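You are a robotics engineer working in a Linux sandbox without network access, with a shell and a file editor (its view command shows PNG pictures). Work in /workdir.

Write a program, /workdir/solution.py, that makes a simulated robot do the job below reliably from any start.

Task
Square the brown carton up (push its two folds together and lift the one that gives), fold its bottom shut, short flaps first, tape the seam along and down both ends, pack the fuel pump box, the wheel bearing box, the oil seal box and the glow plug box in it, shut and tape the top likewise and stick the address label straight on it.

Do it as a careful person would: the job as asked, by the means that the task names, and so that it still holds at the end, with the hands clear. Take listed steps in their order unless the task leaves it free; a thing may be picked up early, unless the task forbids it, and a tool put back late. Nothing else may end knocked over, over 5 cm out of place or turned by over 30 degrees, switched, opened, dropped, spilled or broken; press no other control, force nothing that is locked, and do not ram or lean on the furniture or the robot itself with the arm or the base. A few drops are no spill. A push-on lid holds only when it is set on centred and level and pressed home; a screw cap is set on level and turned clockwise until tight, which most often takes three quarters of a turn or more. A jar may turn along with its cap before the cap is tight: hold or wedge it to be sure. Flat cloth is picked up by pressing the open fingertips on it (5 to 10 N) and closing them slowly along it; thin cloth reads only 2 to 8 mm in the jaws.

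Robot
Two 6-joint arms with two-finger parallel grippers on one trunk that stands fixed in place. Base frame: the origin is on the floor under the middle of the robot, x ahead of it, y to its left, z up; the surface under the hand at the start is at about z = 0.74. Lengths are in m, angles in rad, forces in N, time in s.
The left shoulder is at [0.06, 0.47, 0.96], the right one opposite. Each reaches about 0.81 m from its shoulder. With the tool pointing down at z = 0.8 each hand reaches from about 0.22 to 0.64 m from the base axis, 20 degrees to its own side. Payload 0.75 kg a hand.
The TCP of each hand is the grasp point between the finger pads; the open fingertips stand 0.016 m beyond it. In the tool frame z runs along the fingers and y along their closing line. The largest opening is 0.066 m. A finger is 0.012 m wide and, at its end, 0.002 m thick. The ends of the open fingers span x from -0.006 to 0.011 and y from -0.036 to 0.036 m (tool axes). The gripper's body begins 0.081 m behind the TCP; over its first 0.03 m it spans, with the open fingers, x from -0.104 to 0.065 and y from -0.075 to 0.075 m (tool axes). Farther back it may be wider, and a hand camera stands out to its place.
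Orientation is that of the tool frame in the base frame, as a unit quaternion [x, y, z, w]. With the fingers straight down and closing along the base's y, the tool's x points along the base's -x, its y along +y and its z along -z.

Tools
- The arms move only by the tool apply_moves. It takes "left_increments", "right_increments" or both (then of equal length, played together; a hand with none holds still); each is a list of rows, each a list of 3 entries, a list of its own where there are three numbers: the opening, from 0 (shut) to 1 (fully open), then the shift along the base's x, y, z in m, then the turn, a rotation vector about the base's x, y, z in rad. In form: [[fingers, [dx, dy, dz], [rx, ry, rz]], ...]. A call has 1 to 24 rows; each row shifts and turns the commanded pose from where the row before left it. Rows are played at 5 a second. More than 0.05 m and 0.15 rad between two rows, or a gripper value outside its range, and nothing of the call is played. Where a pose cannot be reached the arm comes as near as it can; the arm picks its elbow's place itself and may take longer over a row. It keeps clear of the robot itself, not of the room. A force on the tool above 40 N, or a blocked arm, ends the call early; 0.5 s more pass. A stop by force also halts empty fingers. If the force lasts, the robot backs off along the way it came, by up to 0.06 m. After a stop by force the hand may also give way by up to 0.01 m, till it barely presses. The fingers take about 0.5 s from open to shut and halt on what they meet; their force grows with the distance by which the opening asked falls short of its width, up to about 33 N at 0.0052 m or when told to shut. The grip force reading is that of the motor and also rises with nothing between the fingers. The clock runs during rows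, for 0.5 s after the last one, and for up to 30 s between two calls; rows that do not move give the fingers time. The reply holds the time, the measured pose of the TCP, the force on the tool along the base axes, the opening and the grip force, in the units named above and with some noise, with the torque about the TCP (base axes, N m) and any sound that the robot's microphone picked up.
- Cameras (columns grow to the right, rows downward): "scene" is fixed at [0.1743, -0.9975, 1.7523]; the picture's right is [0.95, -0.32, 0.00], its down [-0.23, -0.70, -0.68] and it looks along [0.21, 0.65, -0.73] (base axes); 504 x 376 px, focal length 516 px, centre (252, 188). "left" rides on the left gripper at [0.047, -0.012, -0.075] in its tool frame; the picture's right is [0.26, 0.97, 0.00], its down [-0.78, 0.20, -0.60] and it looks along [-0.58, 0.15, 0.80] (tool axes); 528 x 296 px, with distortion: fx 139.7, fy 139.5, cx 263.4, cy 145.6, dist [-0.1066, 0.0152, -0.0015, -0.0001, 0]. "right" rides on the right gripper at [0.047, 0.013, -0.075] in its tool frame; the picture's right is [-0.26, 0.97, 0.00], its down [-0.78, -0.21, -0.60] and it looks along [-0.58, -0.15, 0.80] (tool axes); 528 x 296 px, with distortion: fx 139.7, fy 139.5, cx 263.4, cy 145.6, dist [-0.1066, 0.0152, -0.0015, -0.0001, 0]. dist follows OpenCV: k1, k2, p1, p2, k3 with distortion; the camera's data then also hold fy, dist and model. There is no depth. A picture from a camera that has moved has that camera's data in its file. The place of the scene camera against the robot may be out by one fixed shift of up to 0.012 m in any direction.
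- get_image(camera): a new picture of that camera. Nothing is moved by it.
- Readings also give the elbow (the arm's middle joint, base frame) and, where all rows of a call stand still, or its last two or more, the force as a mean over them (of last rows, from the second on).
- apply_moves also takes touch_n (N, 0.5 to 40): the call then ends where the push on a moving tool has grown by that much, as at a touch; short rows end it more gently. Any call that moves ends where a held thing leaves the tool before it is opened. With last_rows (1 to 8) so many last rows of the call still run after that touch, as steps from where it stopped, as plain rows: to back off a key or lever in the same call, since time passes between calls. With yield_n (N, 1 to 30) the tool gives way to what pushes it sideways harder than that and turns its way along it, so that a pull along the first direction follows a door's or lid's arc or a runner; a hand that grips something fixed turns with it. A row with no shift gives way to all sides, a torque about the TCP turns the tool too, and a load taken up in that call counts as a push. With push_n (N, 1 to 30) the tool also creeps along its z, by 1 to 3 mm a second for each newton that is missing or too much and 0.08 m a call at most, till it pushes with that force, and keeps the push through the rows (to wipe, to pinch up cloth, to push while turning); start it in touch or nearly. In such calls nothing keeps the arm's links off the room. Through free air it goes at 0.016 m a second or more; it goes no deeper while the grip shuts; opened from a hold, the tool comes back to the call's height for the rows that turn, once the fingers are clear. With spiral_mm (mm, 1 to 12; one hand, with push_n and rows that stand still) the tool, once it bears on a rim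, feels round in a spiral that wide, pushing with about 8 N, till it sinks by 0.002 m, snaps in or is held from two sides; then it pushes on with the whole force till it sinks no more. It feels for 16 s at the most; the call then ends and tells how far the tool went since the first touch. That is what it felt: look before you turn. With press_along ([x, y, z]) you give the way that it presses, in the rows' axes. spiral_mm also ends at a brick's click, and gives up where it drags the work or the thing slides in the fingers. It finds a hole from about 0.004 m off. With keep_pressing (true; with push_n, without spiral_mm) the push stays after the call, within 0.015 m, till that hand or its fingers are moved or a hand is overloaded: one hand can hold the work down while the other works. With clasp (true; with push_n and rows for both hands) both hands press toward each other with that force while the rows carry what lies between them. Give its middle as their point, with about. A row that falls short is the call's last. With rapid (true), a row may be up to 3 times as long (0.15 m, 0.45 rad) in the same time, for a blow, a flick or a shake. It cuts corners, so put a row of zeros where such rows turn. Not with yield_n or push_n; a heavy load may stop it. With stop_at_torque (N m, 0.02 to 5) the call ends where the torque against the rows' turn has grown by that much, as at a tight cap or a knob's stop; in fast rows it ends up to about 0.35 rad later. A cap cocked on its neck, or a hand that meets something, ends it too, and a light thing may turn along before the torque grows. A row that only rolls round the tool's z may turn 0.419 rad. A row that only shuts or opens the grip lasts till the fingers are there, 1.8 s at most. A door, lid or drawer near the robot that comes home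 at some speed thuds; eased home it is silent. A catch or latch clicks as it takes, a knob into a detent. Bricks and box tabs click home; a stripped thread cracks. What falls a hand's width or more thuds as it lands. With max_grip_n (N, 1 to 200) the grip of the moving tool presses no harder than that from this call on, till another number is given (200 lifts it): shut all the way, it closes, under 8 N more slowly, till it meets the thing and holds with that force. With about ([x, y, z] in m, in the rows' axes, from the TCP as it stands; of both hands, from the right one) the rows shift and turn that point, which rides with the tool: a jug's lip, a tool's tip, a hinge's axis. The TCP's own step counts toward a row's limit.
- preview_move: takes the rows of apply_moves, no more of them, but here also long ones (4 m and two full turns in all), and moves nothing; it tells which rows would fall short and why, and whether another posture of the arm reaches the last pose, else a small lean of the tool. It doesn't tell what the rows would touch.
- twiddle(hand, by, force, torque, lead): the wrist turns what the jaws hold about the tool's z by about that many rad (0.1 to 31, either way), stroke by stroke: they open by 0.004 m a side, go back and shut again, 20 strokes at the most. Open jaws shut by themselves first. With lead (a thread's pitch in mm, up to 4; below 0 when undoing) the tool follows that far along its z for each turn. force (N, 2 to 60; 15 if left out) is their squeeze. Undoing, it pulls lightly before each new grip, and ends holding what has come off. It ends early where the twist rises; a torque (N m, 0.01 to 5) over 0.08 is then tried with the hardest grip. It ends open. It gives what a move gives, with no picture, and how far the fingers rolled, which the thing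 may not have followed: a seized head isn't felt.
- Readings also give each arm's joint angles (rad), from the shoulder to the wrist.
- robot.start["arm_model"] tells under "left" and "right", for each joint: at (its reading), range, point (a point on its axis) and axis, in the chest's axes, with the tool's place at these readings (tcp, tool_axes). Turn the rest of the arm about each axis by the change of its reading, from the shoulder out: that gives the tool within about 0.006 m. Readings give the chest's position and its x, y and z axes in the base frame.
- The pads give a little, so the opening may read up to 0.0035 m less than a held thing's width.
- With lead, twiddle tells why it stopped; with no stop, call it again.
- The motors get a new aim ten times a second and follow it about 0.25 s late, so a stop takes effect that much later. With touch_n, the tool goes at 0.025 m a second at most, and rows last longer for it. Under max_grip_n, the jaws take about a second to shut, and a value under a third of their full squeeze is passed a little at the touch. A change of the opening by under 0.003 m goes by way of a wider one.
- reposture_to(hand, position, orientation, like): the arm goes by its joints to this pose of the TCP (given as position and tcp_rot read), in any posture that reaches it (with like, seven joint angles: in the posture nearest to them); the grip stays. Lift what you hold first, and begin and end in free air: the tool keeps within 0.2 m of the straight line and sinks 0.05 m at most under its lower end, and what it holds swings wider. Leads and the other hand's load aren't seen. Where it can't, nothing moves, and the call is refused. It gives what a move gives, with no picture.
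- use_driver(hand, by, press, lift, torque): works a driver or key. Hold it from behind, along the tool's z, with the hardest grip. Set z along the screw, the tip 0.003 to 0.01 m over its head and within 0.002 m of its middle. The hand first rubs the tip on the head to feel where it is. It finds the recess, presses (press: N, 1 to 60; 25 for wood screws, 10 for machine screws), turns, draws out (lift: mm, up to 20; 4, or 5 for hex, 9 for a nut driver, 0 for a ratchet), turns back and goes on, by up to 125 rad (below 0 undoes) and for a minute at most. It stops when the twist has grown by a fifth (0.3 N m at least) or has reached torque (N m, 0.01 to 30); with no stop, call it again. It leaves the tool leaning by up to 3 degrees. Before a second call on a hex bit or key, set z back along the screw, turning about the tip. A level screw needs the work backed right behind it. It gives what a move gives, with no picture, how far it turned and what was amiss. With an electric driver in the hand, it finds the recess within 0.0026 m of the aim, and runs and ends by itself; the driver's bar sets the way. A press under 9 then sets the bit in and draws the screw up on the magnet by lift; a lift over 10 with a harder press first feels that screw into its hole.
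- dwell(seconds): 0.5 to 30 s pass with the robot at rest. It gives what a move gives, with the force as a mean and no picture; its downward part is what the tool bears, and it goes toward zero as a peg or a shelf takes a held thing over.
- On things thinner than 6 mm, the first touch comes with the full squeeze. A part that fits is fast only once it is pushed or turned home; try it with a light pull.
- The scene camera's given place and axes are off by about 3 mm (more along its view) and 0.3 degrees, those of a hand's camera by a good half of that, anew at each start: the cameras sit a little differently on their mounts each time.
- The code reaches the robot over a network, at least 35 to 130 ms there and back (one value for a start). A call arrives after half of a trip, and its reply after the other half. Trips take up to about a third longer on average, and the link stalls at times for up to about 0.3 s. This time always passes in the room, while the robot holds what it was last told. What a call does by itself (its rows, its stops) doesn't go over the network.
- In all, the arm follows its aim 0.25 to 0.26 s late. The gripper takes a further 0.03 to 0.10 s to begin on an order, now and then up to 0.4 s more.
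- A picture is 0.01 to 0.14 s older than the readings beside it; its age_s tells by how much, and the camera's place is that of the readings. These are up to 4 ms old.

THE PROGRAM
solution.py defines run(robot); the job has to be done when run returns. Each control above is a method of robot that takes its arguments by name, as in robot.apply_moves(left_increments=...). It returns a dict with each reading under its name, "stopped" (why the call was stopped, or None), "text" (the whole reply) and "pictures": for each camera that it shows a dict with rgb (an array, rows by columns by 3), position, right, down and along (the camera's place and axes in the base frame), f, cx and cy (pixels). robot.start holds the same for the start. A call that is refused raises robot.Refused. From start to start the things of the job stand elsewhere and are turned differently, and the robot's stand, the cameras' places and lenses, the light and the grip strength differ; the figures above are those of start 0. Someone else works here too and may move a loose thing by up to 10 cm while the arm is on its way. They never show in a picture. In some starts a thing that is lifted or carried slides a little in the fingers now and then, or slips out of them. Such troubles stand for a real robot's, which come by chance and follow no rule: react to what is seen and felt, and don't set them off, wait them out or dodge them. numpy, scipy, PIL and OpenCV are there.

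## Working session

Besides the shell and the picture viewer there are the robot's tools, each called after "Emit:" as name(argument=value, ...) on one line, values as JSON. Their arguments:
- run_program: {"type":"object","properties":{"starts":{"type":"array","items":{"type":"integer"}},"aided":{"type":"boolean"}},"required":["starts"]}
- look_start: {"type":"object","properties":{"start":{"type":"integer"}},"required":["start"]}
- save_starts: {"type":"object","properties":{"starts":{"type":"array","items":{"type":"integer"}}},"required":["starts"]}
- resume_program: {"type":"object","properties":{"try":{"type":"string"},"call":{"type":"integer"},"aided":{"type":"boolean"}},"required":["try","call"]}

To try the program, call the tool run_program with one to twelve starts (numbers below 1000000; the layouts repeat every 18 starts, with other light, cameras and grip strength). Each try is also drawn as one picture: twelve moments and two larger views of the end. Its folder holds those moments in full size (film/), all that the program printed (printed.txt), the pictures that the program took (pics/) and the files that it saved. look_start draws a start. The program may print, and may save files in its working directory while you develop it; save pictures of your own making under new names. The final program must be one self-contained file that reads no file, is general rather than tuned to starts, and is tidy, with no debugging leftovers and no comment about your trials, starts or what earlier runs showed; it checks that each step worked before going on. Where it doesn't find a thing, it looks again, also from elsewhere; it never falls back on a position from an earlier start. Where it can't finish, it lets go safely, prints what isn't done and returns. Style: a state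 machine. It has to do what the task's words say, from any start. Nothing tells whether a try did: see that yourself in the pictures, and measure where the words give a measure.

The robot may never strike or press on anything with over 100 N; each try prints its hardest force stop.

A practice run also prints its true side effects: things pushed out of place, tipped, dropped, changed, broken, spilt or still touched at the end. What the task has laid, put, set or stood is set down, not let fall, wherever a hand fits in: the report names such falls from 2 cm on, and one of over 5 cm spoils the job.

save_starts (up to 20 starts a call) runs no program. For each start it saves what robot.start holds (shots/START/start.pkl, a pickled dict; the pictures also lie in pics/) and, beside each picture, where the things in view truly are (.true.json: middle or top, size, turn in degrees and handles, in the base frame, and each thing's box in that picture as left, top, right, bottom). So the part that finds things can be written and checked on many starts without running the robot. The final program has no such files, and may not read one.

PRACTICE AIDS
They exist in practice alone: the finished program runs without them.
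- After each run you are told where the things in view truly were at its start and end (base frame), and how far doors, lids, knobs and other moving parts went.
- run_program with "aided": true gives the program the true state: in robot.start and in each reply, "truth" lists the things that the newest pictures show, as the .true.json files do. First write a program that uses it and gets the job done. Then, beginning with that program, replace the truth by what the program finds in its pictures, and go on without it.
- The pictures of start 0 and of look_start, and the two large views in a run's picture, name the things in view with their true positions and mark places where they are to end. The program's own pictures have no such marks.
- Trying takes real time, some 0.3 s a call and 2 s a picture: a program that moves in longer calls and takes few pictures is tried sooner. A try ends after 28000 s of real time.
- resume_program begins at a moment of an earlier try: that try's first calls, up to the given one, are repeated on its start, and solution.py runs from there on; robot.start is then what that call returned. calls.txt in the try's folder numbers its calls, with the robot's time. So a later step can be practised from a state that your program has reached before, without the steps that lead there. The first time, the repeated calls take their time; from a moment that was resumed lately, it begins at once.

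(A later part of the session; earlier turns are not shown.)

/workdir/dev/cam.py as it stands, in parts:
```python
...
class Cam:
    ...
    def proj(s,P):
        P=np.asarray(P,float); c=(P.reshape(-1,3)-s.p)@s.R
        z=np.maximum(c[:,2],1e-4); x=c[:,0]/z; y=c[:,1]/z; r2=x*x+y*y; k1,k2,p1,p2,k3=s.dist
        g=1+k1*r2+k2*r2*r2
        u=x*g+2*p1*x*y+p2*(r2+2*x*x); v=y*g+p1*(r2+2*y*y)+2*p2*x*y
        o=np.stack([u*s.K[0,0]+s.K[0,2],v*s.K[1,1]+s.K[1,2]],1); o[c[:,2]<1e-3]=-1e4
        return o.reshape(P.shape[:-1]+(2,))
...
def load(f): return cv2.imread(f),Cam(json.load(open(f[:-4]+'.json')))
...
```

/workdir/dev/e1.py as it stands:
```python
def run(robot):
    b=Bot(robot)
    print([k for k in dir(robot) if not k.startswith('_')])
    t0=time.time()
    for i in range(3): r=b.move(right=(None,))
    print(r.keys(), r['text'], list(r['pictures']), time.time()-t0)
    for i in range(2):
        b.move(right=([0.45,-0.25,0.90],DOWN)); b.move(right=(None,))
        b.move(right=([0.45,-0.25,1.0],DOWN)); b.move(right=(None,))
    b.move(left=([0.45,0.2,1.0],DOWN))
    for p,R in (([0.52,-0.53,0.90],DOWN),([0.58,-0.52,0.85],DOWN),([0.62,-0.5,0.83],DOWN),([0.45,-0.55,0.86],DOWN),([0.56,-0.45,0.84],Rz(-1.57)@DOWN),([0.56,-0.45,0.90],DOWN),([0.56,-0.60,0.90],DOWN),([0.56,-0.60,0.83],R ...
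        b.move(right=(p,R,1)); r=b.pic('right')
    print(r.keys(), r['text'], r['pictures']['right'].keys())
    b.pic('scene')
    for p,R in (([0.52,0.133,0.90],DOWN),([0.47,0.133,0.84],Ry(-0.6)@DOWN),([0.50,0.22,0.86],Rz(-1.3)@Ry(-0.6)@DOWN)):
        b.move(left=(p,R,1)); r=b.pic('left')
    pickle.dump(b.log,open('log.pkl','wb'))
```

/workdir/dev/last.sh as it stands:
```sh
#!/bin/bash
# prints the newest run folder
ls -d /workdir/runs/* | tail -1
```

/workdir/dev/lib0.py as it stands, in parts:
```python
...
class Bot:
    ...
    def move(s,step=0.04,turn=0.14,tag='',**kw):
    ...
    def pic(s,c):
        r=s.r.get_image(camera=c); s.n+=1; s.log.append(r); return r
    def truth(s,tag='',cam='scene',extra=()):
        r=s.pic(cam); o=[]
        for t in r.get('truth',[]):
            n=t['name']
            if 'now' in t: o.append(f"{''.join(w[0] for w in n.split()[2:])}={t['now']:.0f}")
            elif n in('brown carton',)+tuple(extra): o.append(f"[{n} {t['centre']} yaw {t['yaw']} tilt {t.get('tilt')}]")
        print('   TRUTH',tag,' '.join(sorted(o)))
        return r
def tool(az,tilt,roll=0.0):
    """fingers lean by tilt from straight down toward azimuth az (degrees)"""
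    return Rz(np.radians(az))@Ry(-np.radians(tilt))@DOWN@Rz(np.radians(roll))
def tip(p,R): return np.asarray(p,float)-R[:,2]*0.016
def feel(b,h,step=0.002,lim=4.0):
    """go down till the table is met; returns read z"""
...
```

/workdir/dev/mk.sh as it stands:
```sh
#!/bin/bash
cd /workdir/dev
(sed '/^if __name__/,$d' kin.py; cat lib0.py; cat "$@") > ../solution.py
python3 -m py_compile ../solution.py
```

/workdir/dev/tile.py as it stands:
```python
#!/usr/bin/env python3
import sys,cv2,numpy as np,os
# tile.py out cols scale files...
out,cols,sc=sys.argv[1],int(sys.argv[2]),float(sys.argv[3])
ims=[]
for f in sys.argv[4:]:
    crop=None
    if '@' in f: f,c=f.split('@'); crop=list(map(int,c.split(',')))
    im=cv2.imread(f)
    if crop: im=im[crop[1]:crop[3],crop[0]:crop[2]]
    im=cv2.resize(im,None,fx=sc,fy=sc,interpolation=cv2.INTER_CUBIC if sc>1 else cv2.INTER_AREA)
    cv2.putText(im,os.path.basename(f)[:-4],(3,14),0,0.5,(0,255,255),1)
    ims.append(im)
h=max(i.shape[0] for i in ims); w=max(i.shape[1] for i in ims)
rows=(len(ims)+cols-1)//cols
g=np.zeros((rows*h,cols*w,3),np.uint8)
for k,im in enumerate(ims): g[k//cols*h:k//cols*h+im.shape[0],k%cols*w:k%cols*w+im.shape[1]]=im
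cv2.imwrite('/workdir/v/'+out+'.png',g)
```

Emit:
run_program(starts=[16], aided=true)

```text
start 16: the program ran to its end; ended at 45 s after 45 calls; force stops 0; side effects: sp carton left is still touched; picture: runs/009_start16/film.png
truly, at the start (base frame, m): brown carton middle [0.475, -0.077, 0.742], turned -90.0 degrees; fuel pump box middle [0.494, 0.179, 0.76], turned -130.0 degrees; brown carton inside top [0.43, -0.077, 0.818], turned -90.0 degrees; wheel bearing box middle [0.329, 0.095, 0.752], turned 90.0 degrees; oil seal box middle [0.417, 0.077, 0.756], turned -160.0 degrees; glow plug box middle [0.358, 0.207, 0.754], turned -109.0 degrees; address label middle [0.61, 0.183, 0.815], turned -90.0 degrees; brown carton front bottom flap middle [0.386, -0.077, 0.742], turned to 0.0 degrees (shut 90.0, open 0.0); brown carton left bottom flap middle [0.39, -0.042, 0.748], turned to 0.0 degrees (shut 90.0, open 0.0); brown carton back bottom flap middle [0.386, -0.227, 0.751], turned to 0.0 degrees (shut 90.0, open 0.0); brown carton left wall middle [0.475, -0.042, 0.748], turned to 2.0 degrees (shut 90.0, open 0.0); brown carton back wall middle [0.475, -0.227, 0.751], turned to 178.0 degrees (shut 90.0, open 0.0); label feeder middle [0.636, 0.183, 0.777], turned -90.0 degrees; brown carton left top flap middle [0.56, -0.042, 0.748], turned to 0.0 degrees (shut 90.0, open 0.0); brown carton front top flap middle [0.564, -0.077, 0.742], turned to 0.0 degrees (shut 90.0, open 0.0); brown carton back top flap middle [0.564, -0.227, 0.751], turned to 0.0 degrees (shut 90.0, open 0.0)
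truly, at the end (base frame, m): brown carton middle [0.48, -0.079, 0.742], turned -88.0 degrees; fuel pump box middle [0.494, 0.179, 0.76], turned -130.0 degrees; brown carton inside top [0.436, -0.081, 0.818], turned -88.0 degrees; wheel bearing box middle [0.329, 0.095, 0.752], turned 90.0 degrees; oil seal box middle [0.417, 0.077, 0.756], turned -160.0 degrees; glow plug box middle [0.358, 0.207, 0.754], turned -109.0 degrees; address label middle [0.61, 0.183, 0.815], turned -90.0 degrees; brown carton left wall middle [0.479, -0.044, 0.748], turned to 2.0 degrees (shut 90.0, open 0.0); brown carton left bottom flap middle [0.394, -0.047, 0.748], turned to 0.0 degrees (shut 90.0, open 0.0); brown carton back bottom flap middle [0.396, -0.232, 0.751], turned to 0.0 degrees (shut 90.0, open 0.0); brown carton left top flap middle [0.564, -0.041, 0.748], turned to 0.0 degrees (shut 90.0, open 0.0); brown carton right bottom flap middle [0.402, -0.267, 0.744], turned to -0.0 degrees (shut 90.0, open 0.0); brown carton front bottom flap middle [0.391, -0.082, 0.742], turned to 0.0 degrees (shut 90.0, open 0.0); brown carton back wall middle [0.485, -0.229, 0.751], turned to 178.0 degrees (shut 90.0, open 0.0); brown carton back top flap middle [0.574, -0.226, 0.751], turned to 0.0 degrees (shut 90.0, open 0.0); label feeder middle [0.636, 0.183, 0.777], turned -90.0 degrees
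truly, parts that move: brown carton front bottom flap turns from 90 (shut) to 0 (open) degrees: 0 at the start, 0 to 0 on the way, 0 at the end; brown carton left bottom flap turns from 90 (shut) to 0 (open) degrees: 0 at the start, 0 to 0 on the way, 0 at the end; brown carton back bottom flap turns from 90 (shut) to 0 (open) degrees: 0 at the start, 0 to 0.1 on the way, 0 at the end; brown carton left wall turns from 90 (shut) to 0 (open) degrees: 2 at the start, 2 to 2 on the way, 2 at the end; brown carton back wall turns from 90 (shut) to 0 (open) degrees: 178 at the start, 178 to 178 on the way, 178 at the end; brown carton left top flap turns from 90 (shut) to 0 (open) degrees: 0 at the start, 0 to 0 on the way, 0 at the end; brown carton front top flap turns from 90 (shut) to 0 (open) degrees: 0 at the start, 0 to 0 on the way, 0 at the end; brown carton back top flap turns from 90 (shut) to 0 (open) degrees: 0 at the start, 0 to 0 on the way, 0 at the end
```

```bash
cd /workdir; R=$(dev/last.sh); cat $R/log.txt; P=$R/pics; dev/tile.py a 3 1 $(ls $P/*right.png | tail -6)
```

```text
 #1 l at (468,7,859) err (-3,7,-5) rot (0,1,0) F (-3,2,0) w 0.0 
 #1 r at (322,-239,848) err (-2,1,3) rot (0,0,0) F (2,1,-0) w 0.0 
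 #2 l at (470,3,785) err (-1,3,2) rot (-0,1,-0) F (-0,0,1) w 0.0 
 #2 r at (324,-239,775) err (-0,1,10) rot (1,-1,0) F (1,1,0) w 0.0 
feel left [0.4702 0.0024 0.7701] [-4.7, 4.6, 8.8]
feel right [ 0.3234 -0.2405  0.7582] [-6.8, -3.0, 12.1]
settle right 5 (-0.0,0.2,-0.3)
 #19 r at (345,-236,765) err (-7,-2,4) rot (0,-0,1) F (-3,-2,1) w 0.0 
   TRUTH push [brown carton [0.48, -0.079, 0.742] yaw -88.0 tilt 0] bbf=0 btf=0 bw=178 fbf=0 lbf=0 ltf=0 lw=2 rbf=-0
 #22 r at (350,-243,774) err (-6,-3,-2) rot (-0,0,0) F (0,1,-2) w 0.0 
   TRUTH arc [brown carton [0.48, -0.079, 0.742] yaw -88.0 tilt 0] bbf=0 btf=0 bw=178 fbf=0 lbf=0 ltf=0 lw=2 rbf=-0
 #24 r at (351,-244,784) err (-8,-5,-3) rot (-0,1,1) F (1,0,-2) w 0.0 
   TRUTH arc [brown carton [0.48, -0.079, 0.742] yaw -88.0 tilt 0] bbf=0 btf=0 bw=178 fbf=0 lbf=0 ltf=0 lw=2 rbf=-0
 #26 r at (359,-244,798) err (-8,-4,-4) rot (-0,1,0) F (0,-1,-1) w 0.0 
   TRUTH arc [brown carton [0.48, -0.079, 0.742] yaw -88.0 tilt 0] bbf=0 btf=0 bw=178 fbf=0 lbf=0 ltf=0 lw=2 rbf=-0
 #28 r at (370,-244,810) err (-8,-4,-4) rot (-0,1,0) F (-0,1,-2) w 0.0 
   TRUTH arc [brown carton [0.48, -0.079, 0.742] yaw -88.0 tilt 0] bbf=0 btf=0 bw=178 fbf=0 lbf=0 ltf=0 lw=2 rbf=-0
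 #31 r at (324,-242,817) err (-0,-2,2) rot (-0,0,0) F (2,2,-1) w 0.0 
   TRUTH released [brown carton [0.48, -0.079, 0.742] yaw -88.0 tilt 0] bbf=0 btf=0 bw=178 fbf=0 lbf=0 ltf=0 lw=2
 #33 r at (325,-241,784) err (1,-1,9) rot (1,-1,0) F (1,1,1) w 0.0 
 #34 r at (363,-243,780) err (-6,-3,5) rot (0,-0,0) F (-2,-2,1) w 0.0 
 #35 r at (401,-243,810) err (-8,-3,-5) rot (-0,1,1) F (-1,0,-2) w 0.0 
   TRUTH up [brown carton [0.48, -0.079, 0.742] yaw -88.0 tilt 0] bbf=0 btf=0 bw=178 fbf=0 lbf=0 ltf=0 lw=2
 #38 r at (422,-241,818) err (-7,-1,3) rot (0,0,0) F (-2,-2,1) w 0.0 
   TRUTH up [brown carton [0.48, -0.079, 0.742] yaw -88.0 tilt 0] bbf=0 btf=0 bw=178 fbf=0 lbf=0 ltf=0 lw=2
 #41 r at (324,-243,817) err (0,-3,2) rot (-0,0,0) F (2,2,-1) w 0.0 
   TRUTH released [brown carton [0.48, -0.079, 0.742] yaw -88.0 tilt 0] bbf=0 btf=0 bw=178 fbf=0 lbf=0 ltf=0 lw=2
   TRUTH later [brown carton [0.48, -0.079, 0.742] yaw -88.0 tilt 0] bbf=0 btf=0 bw=178 fbf=0 lbf=0 ltf=0 lw=2
```

View /workdir/v/a.png

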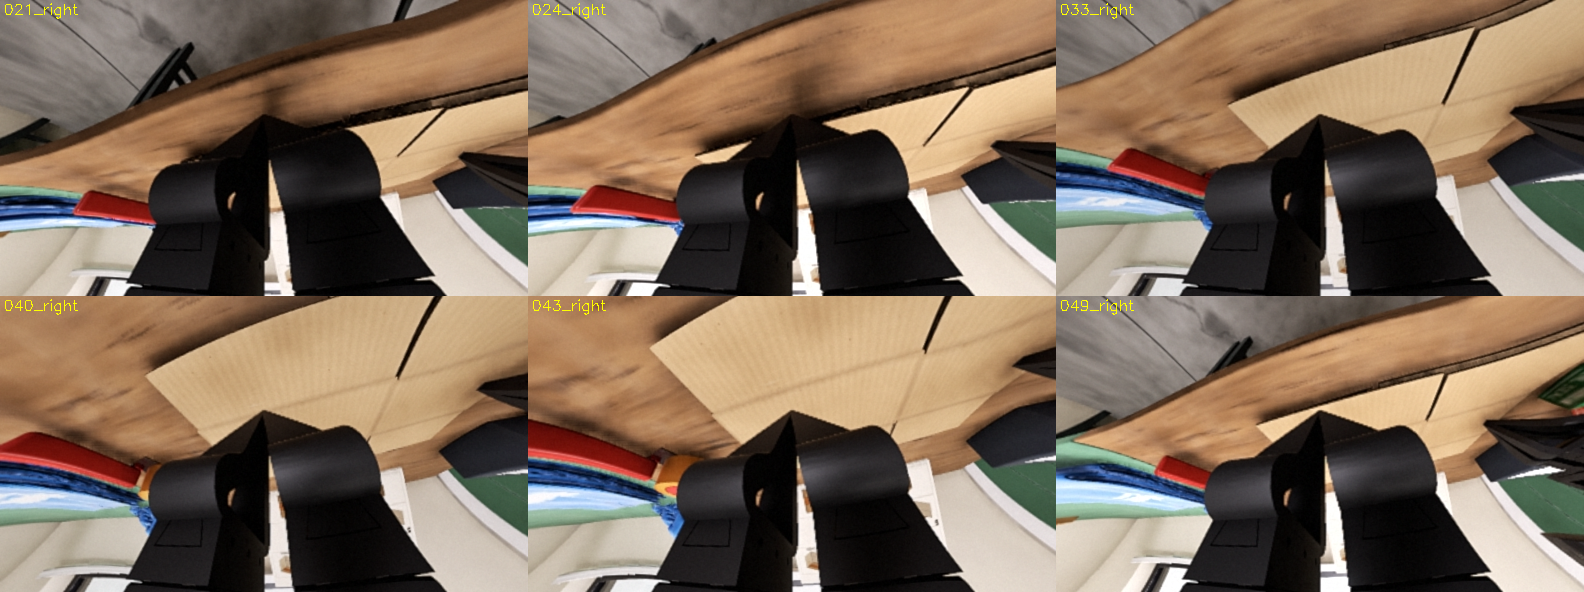

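```bash
cd /workdir/dev && python3 - <<'EOF'
from cam import *
import pickle
from scipy.spatial.transform import Rotation as Rot
st=pickle.load(open('../shots/1/start.pkl','rb'))
d=st['pictures']['right']; c=Cam(d); im=d['rgb'][...,::-1].astype(np.float32)
R=Rot.from_quat(st['right_tcp_rot']).as_matrix(); p=np.array(st['right_position'])
im=np.clip(255*(im/255)**0.45*1.5,0,255).astype(np.uint8)
res=0.00025
def view(f,a0,a1,b0,b1):
    A,B=np.meshgrid(np.arange(a0,a1,res),np.arange(b0,b1,res))
    uv=c.proj(f(A,B)@R.T+p).astype(np.float32); o=cv2.remap(im,uv[...,0],uv[...,1],cv2.INTER_CUBIC)
    for a in np.arange(np.ceil(a0*100)/100,a1,0.01):
        k=int(round((a-a0)/res)); o[::4,k:k+1]=(0,255,255); cv2.putText(o,f'{a*1000:.0f}',(k+2,10),0,0.35,(0,0,255),1)
    for a in np.arange(np.ceil(b0*100)/100,b1,0.01):
        k=int(round((a-b0)/res)); o[k:k+1,::4]=(0,255,255); cv2.putText(o,f'{a*1000:.0f}',(0,k-2),0,0.35,(0,0,255),1)
    return o
a=view(lambda A,B:np.dstack([A,A*0-0.033,B]),-0.05,0.04,-0.09,0.03)
b=view(lambda A,B:np.dstack([B*0+0.008-0.1*(B-0.016)*0,A,B]),-0.09,0.09,-0.09,0.03)
cv2.imwrite('../v/a.png',np.hstack([a,b]))
EOF
cd ..; dev/tile.py b 2 5 shots/14/pics/000_scene.png@70,40,220,190 shots/14/pics/000_scene.png@200,10,350,160
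```

```text
(no output)
```

View /workdir/v/a.png

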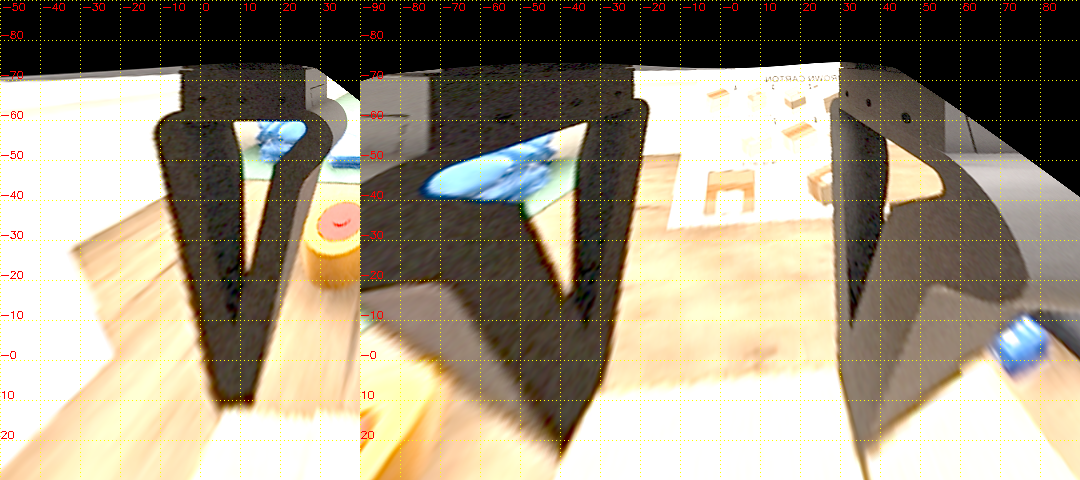

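View /workdir/v/b.png

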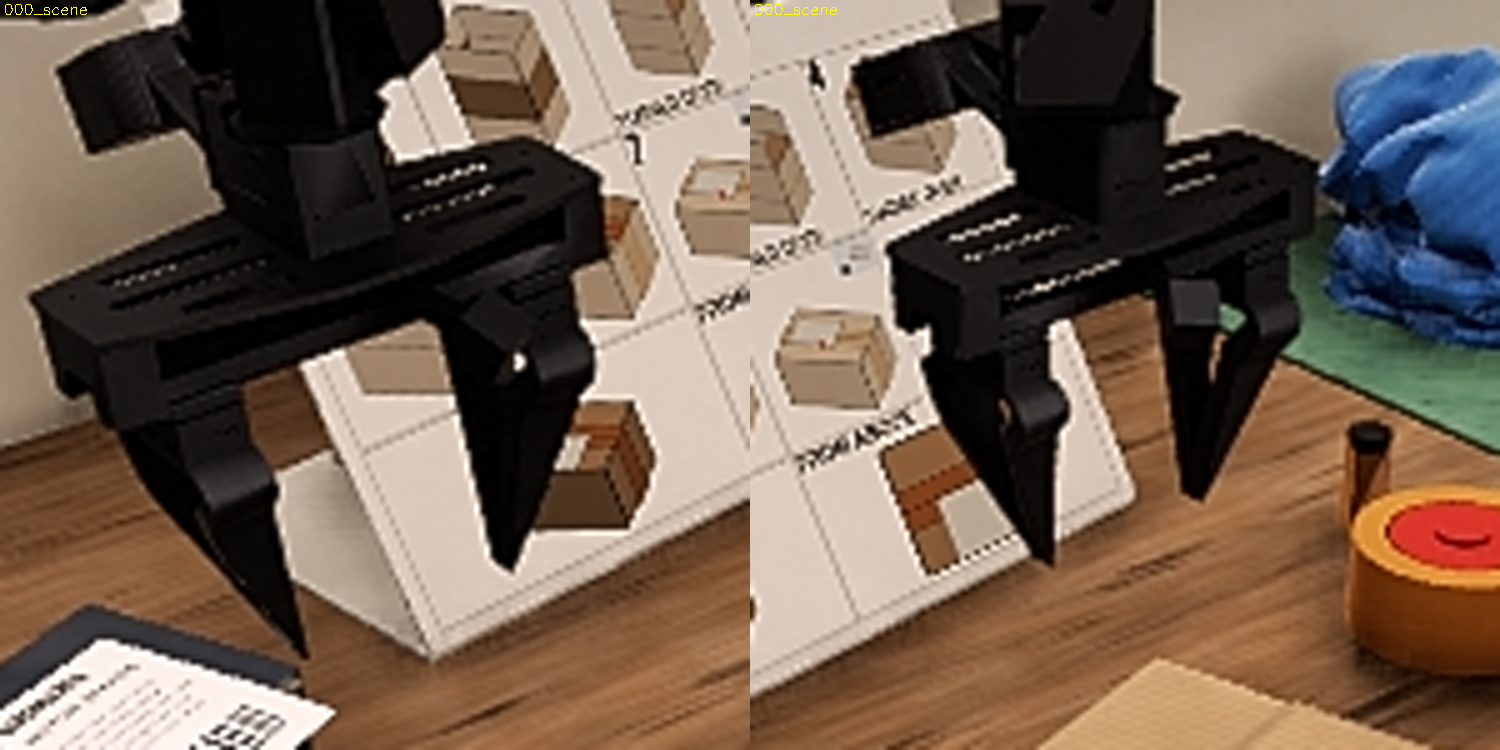

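```bash
cd /workdir/dev && cat >> lib0.py <<'EOF'
def low(p,R,g=1.0):
    """TCP such that the lower finger's tip is at p"""
    y=R[:,1]*(1 if R[2,1]<0 else -1)
    return np.asarray(p,float)-R[:,2]*0.016-y*0.033*g
EOF
cat > e2.py <<'EOF'
def run(robot):
    b=Bot(robot)
    x=0.475; yA=0.033; yB=yA-0.22; yC=yB-0.15; xe=x-0.1255; xh=x-0.0505
    RL=tool(-70,30,0); RR=tool(90,35,-90)
    xf=xe+0.02
    b.move(left=(tip([x-0.02,yA-0.06,0.85],RL),RL,1.0),right=(low([xf,yC-0.012,0.83],RR),RR,1.0))
    b.move(left=(tip([x-0.02,yA-0.06,0.77],RL),),right=(low([xf,yC-0.012,0.75],RR),))
    zl=feel(b,'left'); zr=feel(b,'right')
    b.move(right=(b.cmd['right'][0]+[0,0,0.006],))
    b.pic('right')
    b.move(right=(b.cmd['right'][0]+[0,0.03,0],),step=0.005)
    b.truth('push'); b.pic('right')
    for a in (10,20,35,50,70,90):
        r=0.055; a=np.radians(a)
        b.move(right=(low([xh-r*np.cos(a),yC+0.02+0.015*a,0.745+r*np.sin(a)],RR),),step=0.01)
        b.truth('arc')
    b.pic('right')
    b.move(right=(low([xe-0.02,yC+0.02,0.80],RR),),step=0.01); b.truth('released')
    robot.dwell(seconds=10); b.truth('later'); b.pic('right')
EOF
./mk.sh e2.py
```

```text
(no output)
```

Emit:
run_program(starts=[16], aided=true)

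```text
start 16: the program ran to its end; ended at 65 s after 65 calls; force stops 0; side effects: sp carton left bottom is still touched; picture: runs/010_start16/film.png
truly, at the start (base frame, m): brown carton middle [0.475, -0.077, 0.742], turned -90.0 degrees; fuel pump box middle [0.494, 0.179, 0.76], turned -130.0 degrees; brown carton inside top [0.43, -0.077, 0.818], turned -90.0 degrees; wheel bearing box middle [0.329, 0.095, 0.752], turned 90.0 degrees; oil seal box middle [0.417, 0.077, 0.756], turned -160.0 degrees; glow plug box middle [0.358, 0.207, 0.754], turned -109.0 degrees; address label middle [0.61, 0.183, 0.815], turned -90.0 degrees; brown carton front bottom flap middle [0.386, -0.077, 0.742], turned to 0.0 degrees (shut 90.0, open 0.0); brown carton left bottom flap middle [0.39, -0.042, 0.748], turned to 0.0 degrees (shut 90.0, open 0.0); brown carton back bottom flap middle [0.386, -0.227, 0.751], turned to 0.0 degrees (shut 90.0, open 0.0); brown carton left wall middle [0.475, -0.042, 0.748], turned to 2.0 degrees (shut 90.0, open 0.0); brown carton back wall middle [0.475, -0.227, 0.751], turned to 178.0 degrees (shut 90.0, open 0.0); label feeder middle [0.636, 0.183, 0.777], turned -90.0 degrees; brown carton left top flap middle [0.56, -0.042, 0.748], turned to 0.0 degrees (shut 90.0, open 0.0); brown carton front top flap middle [0.564, -0.077, 0.742], turned to 0.0 degrees (shut 90.0, open 0.0); brown carton back top flap middle [0.564, -0.227, 0.751], turned to 0.0 degrees (shut 90.0, open 0.0)
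truly, at the end (base frame, m): brown carton middle [0.475, -0.078, 0.742], turned -90.0 degrees; fuel pump box middle [0.494, 0.179, 0.76], turned -130.0 degrees; brown carton inside top [0.431, -0.078, 0.818], turned -90.0 degrees; wheel bearing box middle [0.329, 0.095, 0.752], turned 90.0 degrees; oil seal box middle [0.417, 0.077, 0.756], turned -160.0 degrees; glow plug box middle [0.358, 0.207, 0.754], turned -109.0 degrees; address label middle [0.61, 0.183, 0.815], turned -90.0 degrees; brown carton left wall middle [0.475, -0.042, 0.748], turned to 2.0 degrees (shut 90.0, open 0.0); brown carton left bottom flap middle [0.39, -0.042, 0.748], turned to 0.3 degrees (shut 90.0, open 0.0); brown carton front bottom flap middle [0.386, -0.078, 0.742], turned to 0.0 degrees (shut 90.0, open 0.0); brown carton right bottom flap middle [0.39, -0.263, 0.744], turned to -0.0 degrees (shut 90.0, open 0.0); brown carton back bottom flap middle [0.386, -0.227, 0.751], turned to 0.0 degrees (shut 90.0, open 0.0); brown carton left top flap middle [0.56, -0.042, 0.748], turned to 0.0 degrees (shut 90.0, open 0.0); brown carton back wall middle [0.475, -0.227, 0.751], turned to 178.0 degrees (shut 90.0, open 0.0); brown carton back top flap middle [0.564, -0.227, 0.751], turned to 0.0 degrees (shut 90.0, open 0.0); label feeder middle [0.636, 0.183, 0.777], turned -90.0 degrees
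truly, parts that move: brown carton front bottom flap turns from 90 (shut) to 0 (open) degrees: 0 at the start, 0 to 0 on the way, 0 at the end; brown carton left bottom flap turns from 90 (shut) to 0 (open) degrees: 0 at the start, 0 to 0.4 on the way, 0.3 at the end; brown carton back bottom flap turns from 90 (shut) to 0 (open) degrees: 0 at the start, 0 to 0 on the way, 0 at the end; brown carton left wall turns from 90 (shut) to 0 (open) degrees: 2 at the start, 2 to 2 on the way, 2 at the end; brown carton back wall turns from 90 (shut) to 0 (open) degrees: 178 at the start, 178 to 178 on the way, 178 at the end; brown carton left top flap turns from 90 (shut) to 0 (open) degrees: 0 at the start, 0 to 0 on the way, 0 at the end; brown carton front top flap turns from 90 (shut) to 0 (open) degrees: 0 at the start, 0 to 0 on the way, -0 at the end; brown carton back top flap turns from 90 (shut) to 0 (open) degrees: 0 at the start, 0 to 0 on the way, 0 at the end
```

```bash
cd /workdir; R=$(dev/last.sh); cat $R/log.txt; P=$R/pics; dev/tile.py a 3 1 $(ls $P/*right.png | tail -4) $(ls $P/*scene.png | tail -3 | sed -n '1p;3p' | sed 's/$/@100,30,504,326/')
```

```text
      NOTE right hand out of reach, approached as far as the arm can: row 21 (row 21: joint 6 at its end (1 is at the shoulder); short by 0.013 m and 0.14 rad)
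 #1 l at (449,10,870) err (-3,30,6) rot (2,4,6) F (-3,3,0) w 66.0 
 #1 r at (360,-300,885) err (-10,31,23) rot (-2,9,-22) F (-1,-1,1) w 66.0 
      NOTE right hand out of reach, approached as far as the arm can: row 1 (row 1: joint 6 at its end (1 is at the shoulder); short by 0.032 m and 0.0 rad)
 #2 l at (452,6,850) err (-0,25,66) rot (1,3,6) F (-0,0,1) w 66.0 
 #2 r at (361,-300,883) err (-8,31,101) rot (-0,-0,-0) F (-2,0,1) w 66.0 
feel left [0.4499 0.0058 0.7708] [-0.6, 1.4, 3.6]
      NOTE right hand out of reach, approached as far as the arm can: row 1 (row 1: joint 6 at its end (1 is at the shoulder); short by 0.006 m and 0.017 rad)
      NOTE right hand out of reach, approached as far as the arm can: row 1 (row 1: joint 6 at its end (1 is at the shoulder); short by 0.006 m and 0.017 rad)
      NOTE right hand out of reach, approached as far as the arm can: row 1 (row 1: joint 6 at its end (1 is at the shoulder); short by 0.006 m and 0.017 rad)
      NOTE right hand out of reach, approached as far as the arm can: row 1 (row 1: joint 6 at its end (1 is at the shoulder); short by 0.006 m and 0.017 rad)
      NOTE right hand out of reach, approached as far as the arm can: row 1 (row 1: joint 6 at its end (1 is at the shoulder); short by 0.006 m and 0.017 rad)
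      NOTE right hand out of reach, approached as far as the arm can: row 1 (row 1: joint 6 at its end (1 is at the shoulder); short by 0.006 m and 0.017 rad)
feel right [ 0.3649 -0.2957  0.8391] [-1.0, 0.0, 0.5]
 #43 r at (363,-296,839) err (-2,1,-4) rot (-0,1,0) F (0,0,-1) w 66.0 
 #45 r at (362,-268,841) err (-3,-1,-2) rot (0,0,0) F (-2,0,1) w 66.0 
   TRUTH push [brown carton [0.475, -0.077, 0.742] yaw -90.0 tilt 0] bbf=0 btf=0 bw=178 fbf=0 lbf=0 ltf=0 lw=2 rbf=-0 rw=2
      NOTE right hand out of reach, approached as far as the arm can: row 3 (row 3: joint 6 at its end (1 is at the shoulder); short by 0.009 m and 0.0 rad)
 #48 r at (367,-272,828) err (-3,25,42) rot (-0,-0,0) F (0,-1,2) w 66.0 
   TRUTH arc [brown carton [0.475, -0.077, 0.742] yaw -90.0 tilt 0] bbf=0 btf=0 bw=178 fbf=0 ftf=-0 lbf=0 ltf=0 lw=2
      NOTE right hand out of reach, approached as far as the arm can: row 1 (row 1: joint 6 at its end (1 is at the shoulder); short by 0.006 m and 0.0 rad)
 #50 r at (367,-274,825) err (-6,20,29) rot (-0,0,-0) F (-2,-0,0) w 66.0 
   TRUTH arc [brown carton [0.475, -0.077, 0.742] yaw -90.0 tilt 0] bbf=0 btf=0 bw=178 fbf=0 ftf=-0 lbf=0 ltf=0 lw=2
      NOTE right hand out of reach, approached as far as the arm can: row 2 (row 2: joint 6 at its end (1 is at the shoulder); short by 0.01 m and 0.017 rad)
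 #52 r at (368,-279,819) err (-12,11,10) rot (-1,1,-0) F (-2,-1,1) w 66.0 
   TRUTH arc [brown carton [0.475, -0.077, 0.742] yaw -90.0 tilt 0] bbf=0 btf=0 bw=178 fbf=0 ftf=-0 lbf=0 ltf=0 lw=2
 #54 r at (389,-286,819) err (0,0,-0) rot (0,-0,0) F (-3,-1,0) w 66.0 
   TRUTH arc [brown carton [0.475, -0.077, 0.742] yaw -90.0 tilt 0] bbf=0 btf=0 bw=178 fbf=0 ftf=-0 lbf=0 ltf=0 lw=2
 #56 r at (406,-281,827) err (0,-0,-2) rot (-0,-0,0) F (-3,-1,1) w 66.0 
   TRUTH arc [brown carton [0.475, -0.077, 0.742] yaw -90.0 tilt 0] bbf=0 btf=0 bw=178 fbf=0 ftf=-0 lbf=0 ltf=0 lw=2
 #58 r at (425,-276,831) err (1,-0,-1) rot (0,0,0) F (-3,-1,0) w 66.0 
   TRUTH arc [brown carton [0.475, -0.077, 0.742] yaw -90.0 tilt 0] bbf=0 btf=0 bw=178 fbf=0 ftf=-0 lbf=0 ltf=0 lw=2
 #61 r at (336,-300,832) err (6,-1,-0) rot (-0,0,-1) F (1,0,-1) w 66.0 
   TRUTH released [brown carton [0.475, -0.077, 0.742] yaw -90.0 tilt 0] bbf=0 btf=0 bw=178 fbf=0 lbf=0 ltf=0 lw=2
   TRUTH later [brown carton [0.475, -0.078, 0.742] yaw -90.0 tilt 0] bbf=0 btf=0 bw=178 fbf=0 lbf=0 ltf=0 lw=2
```

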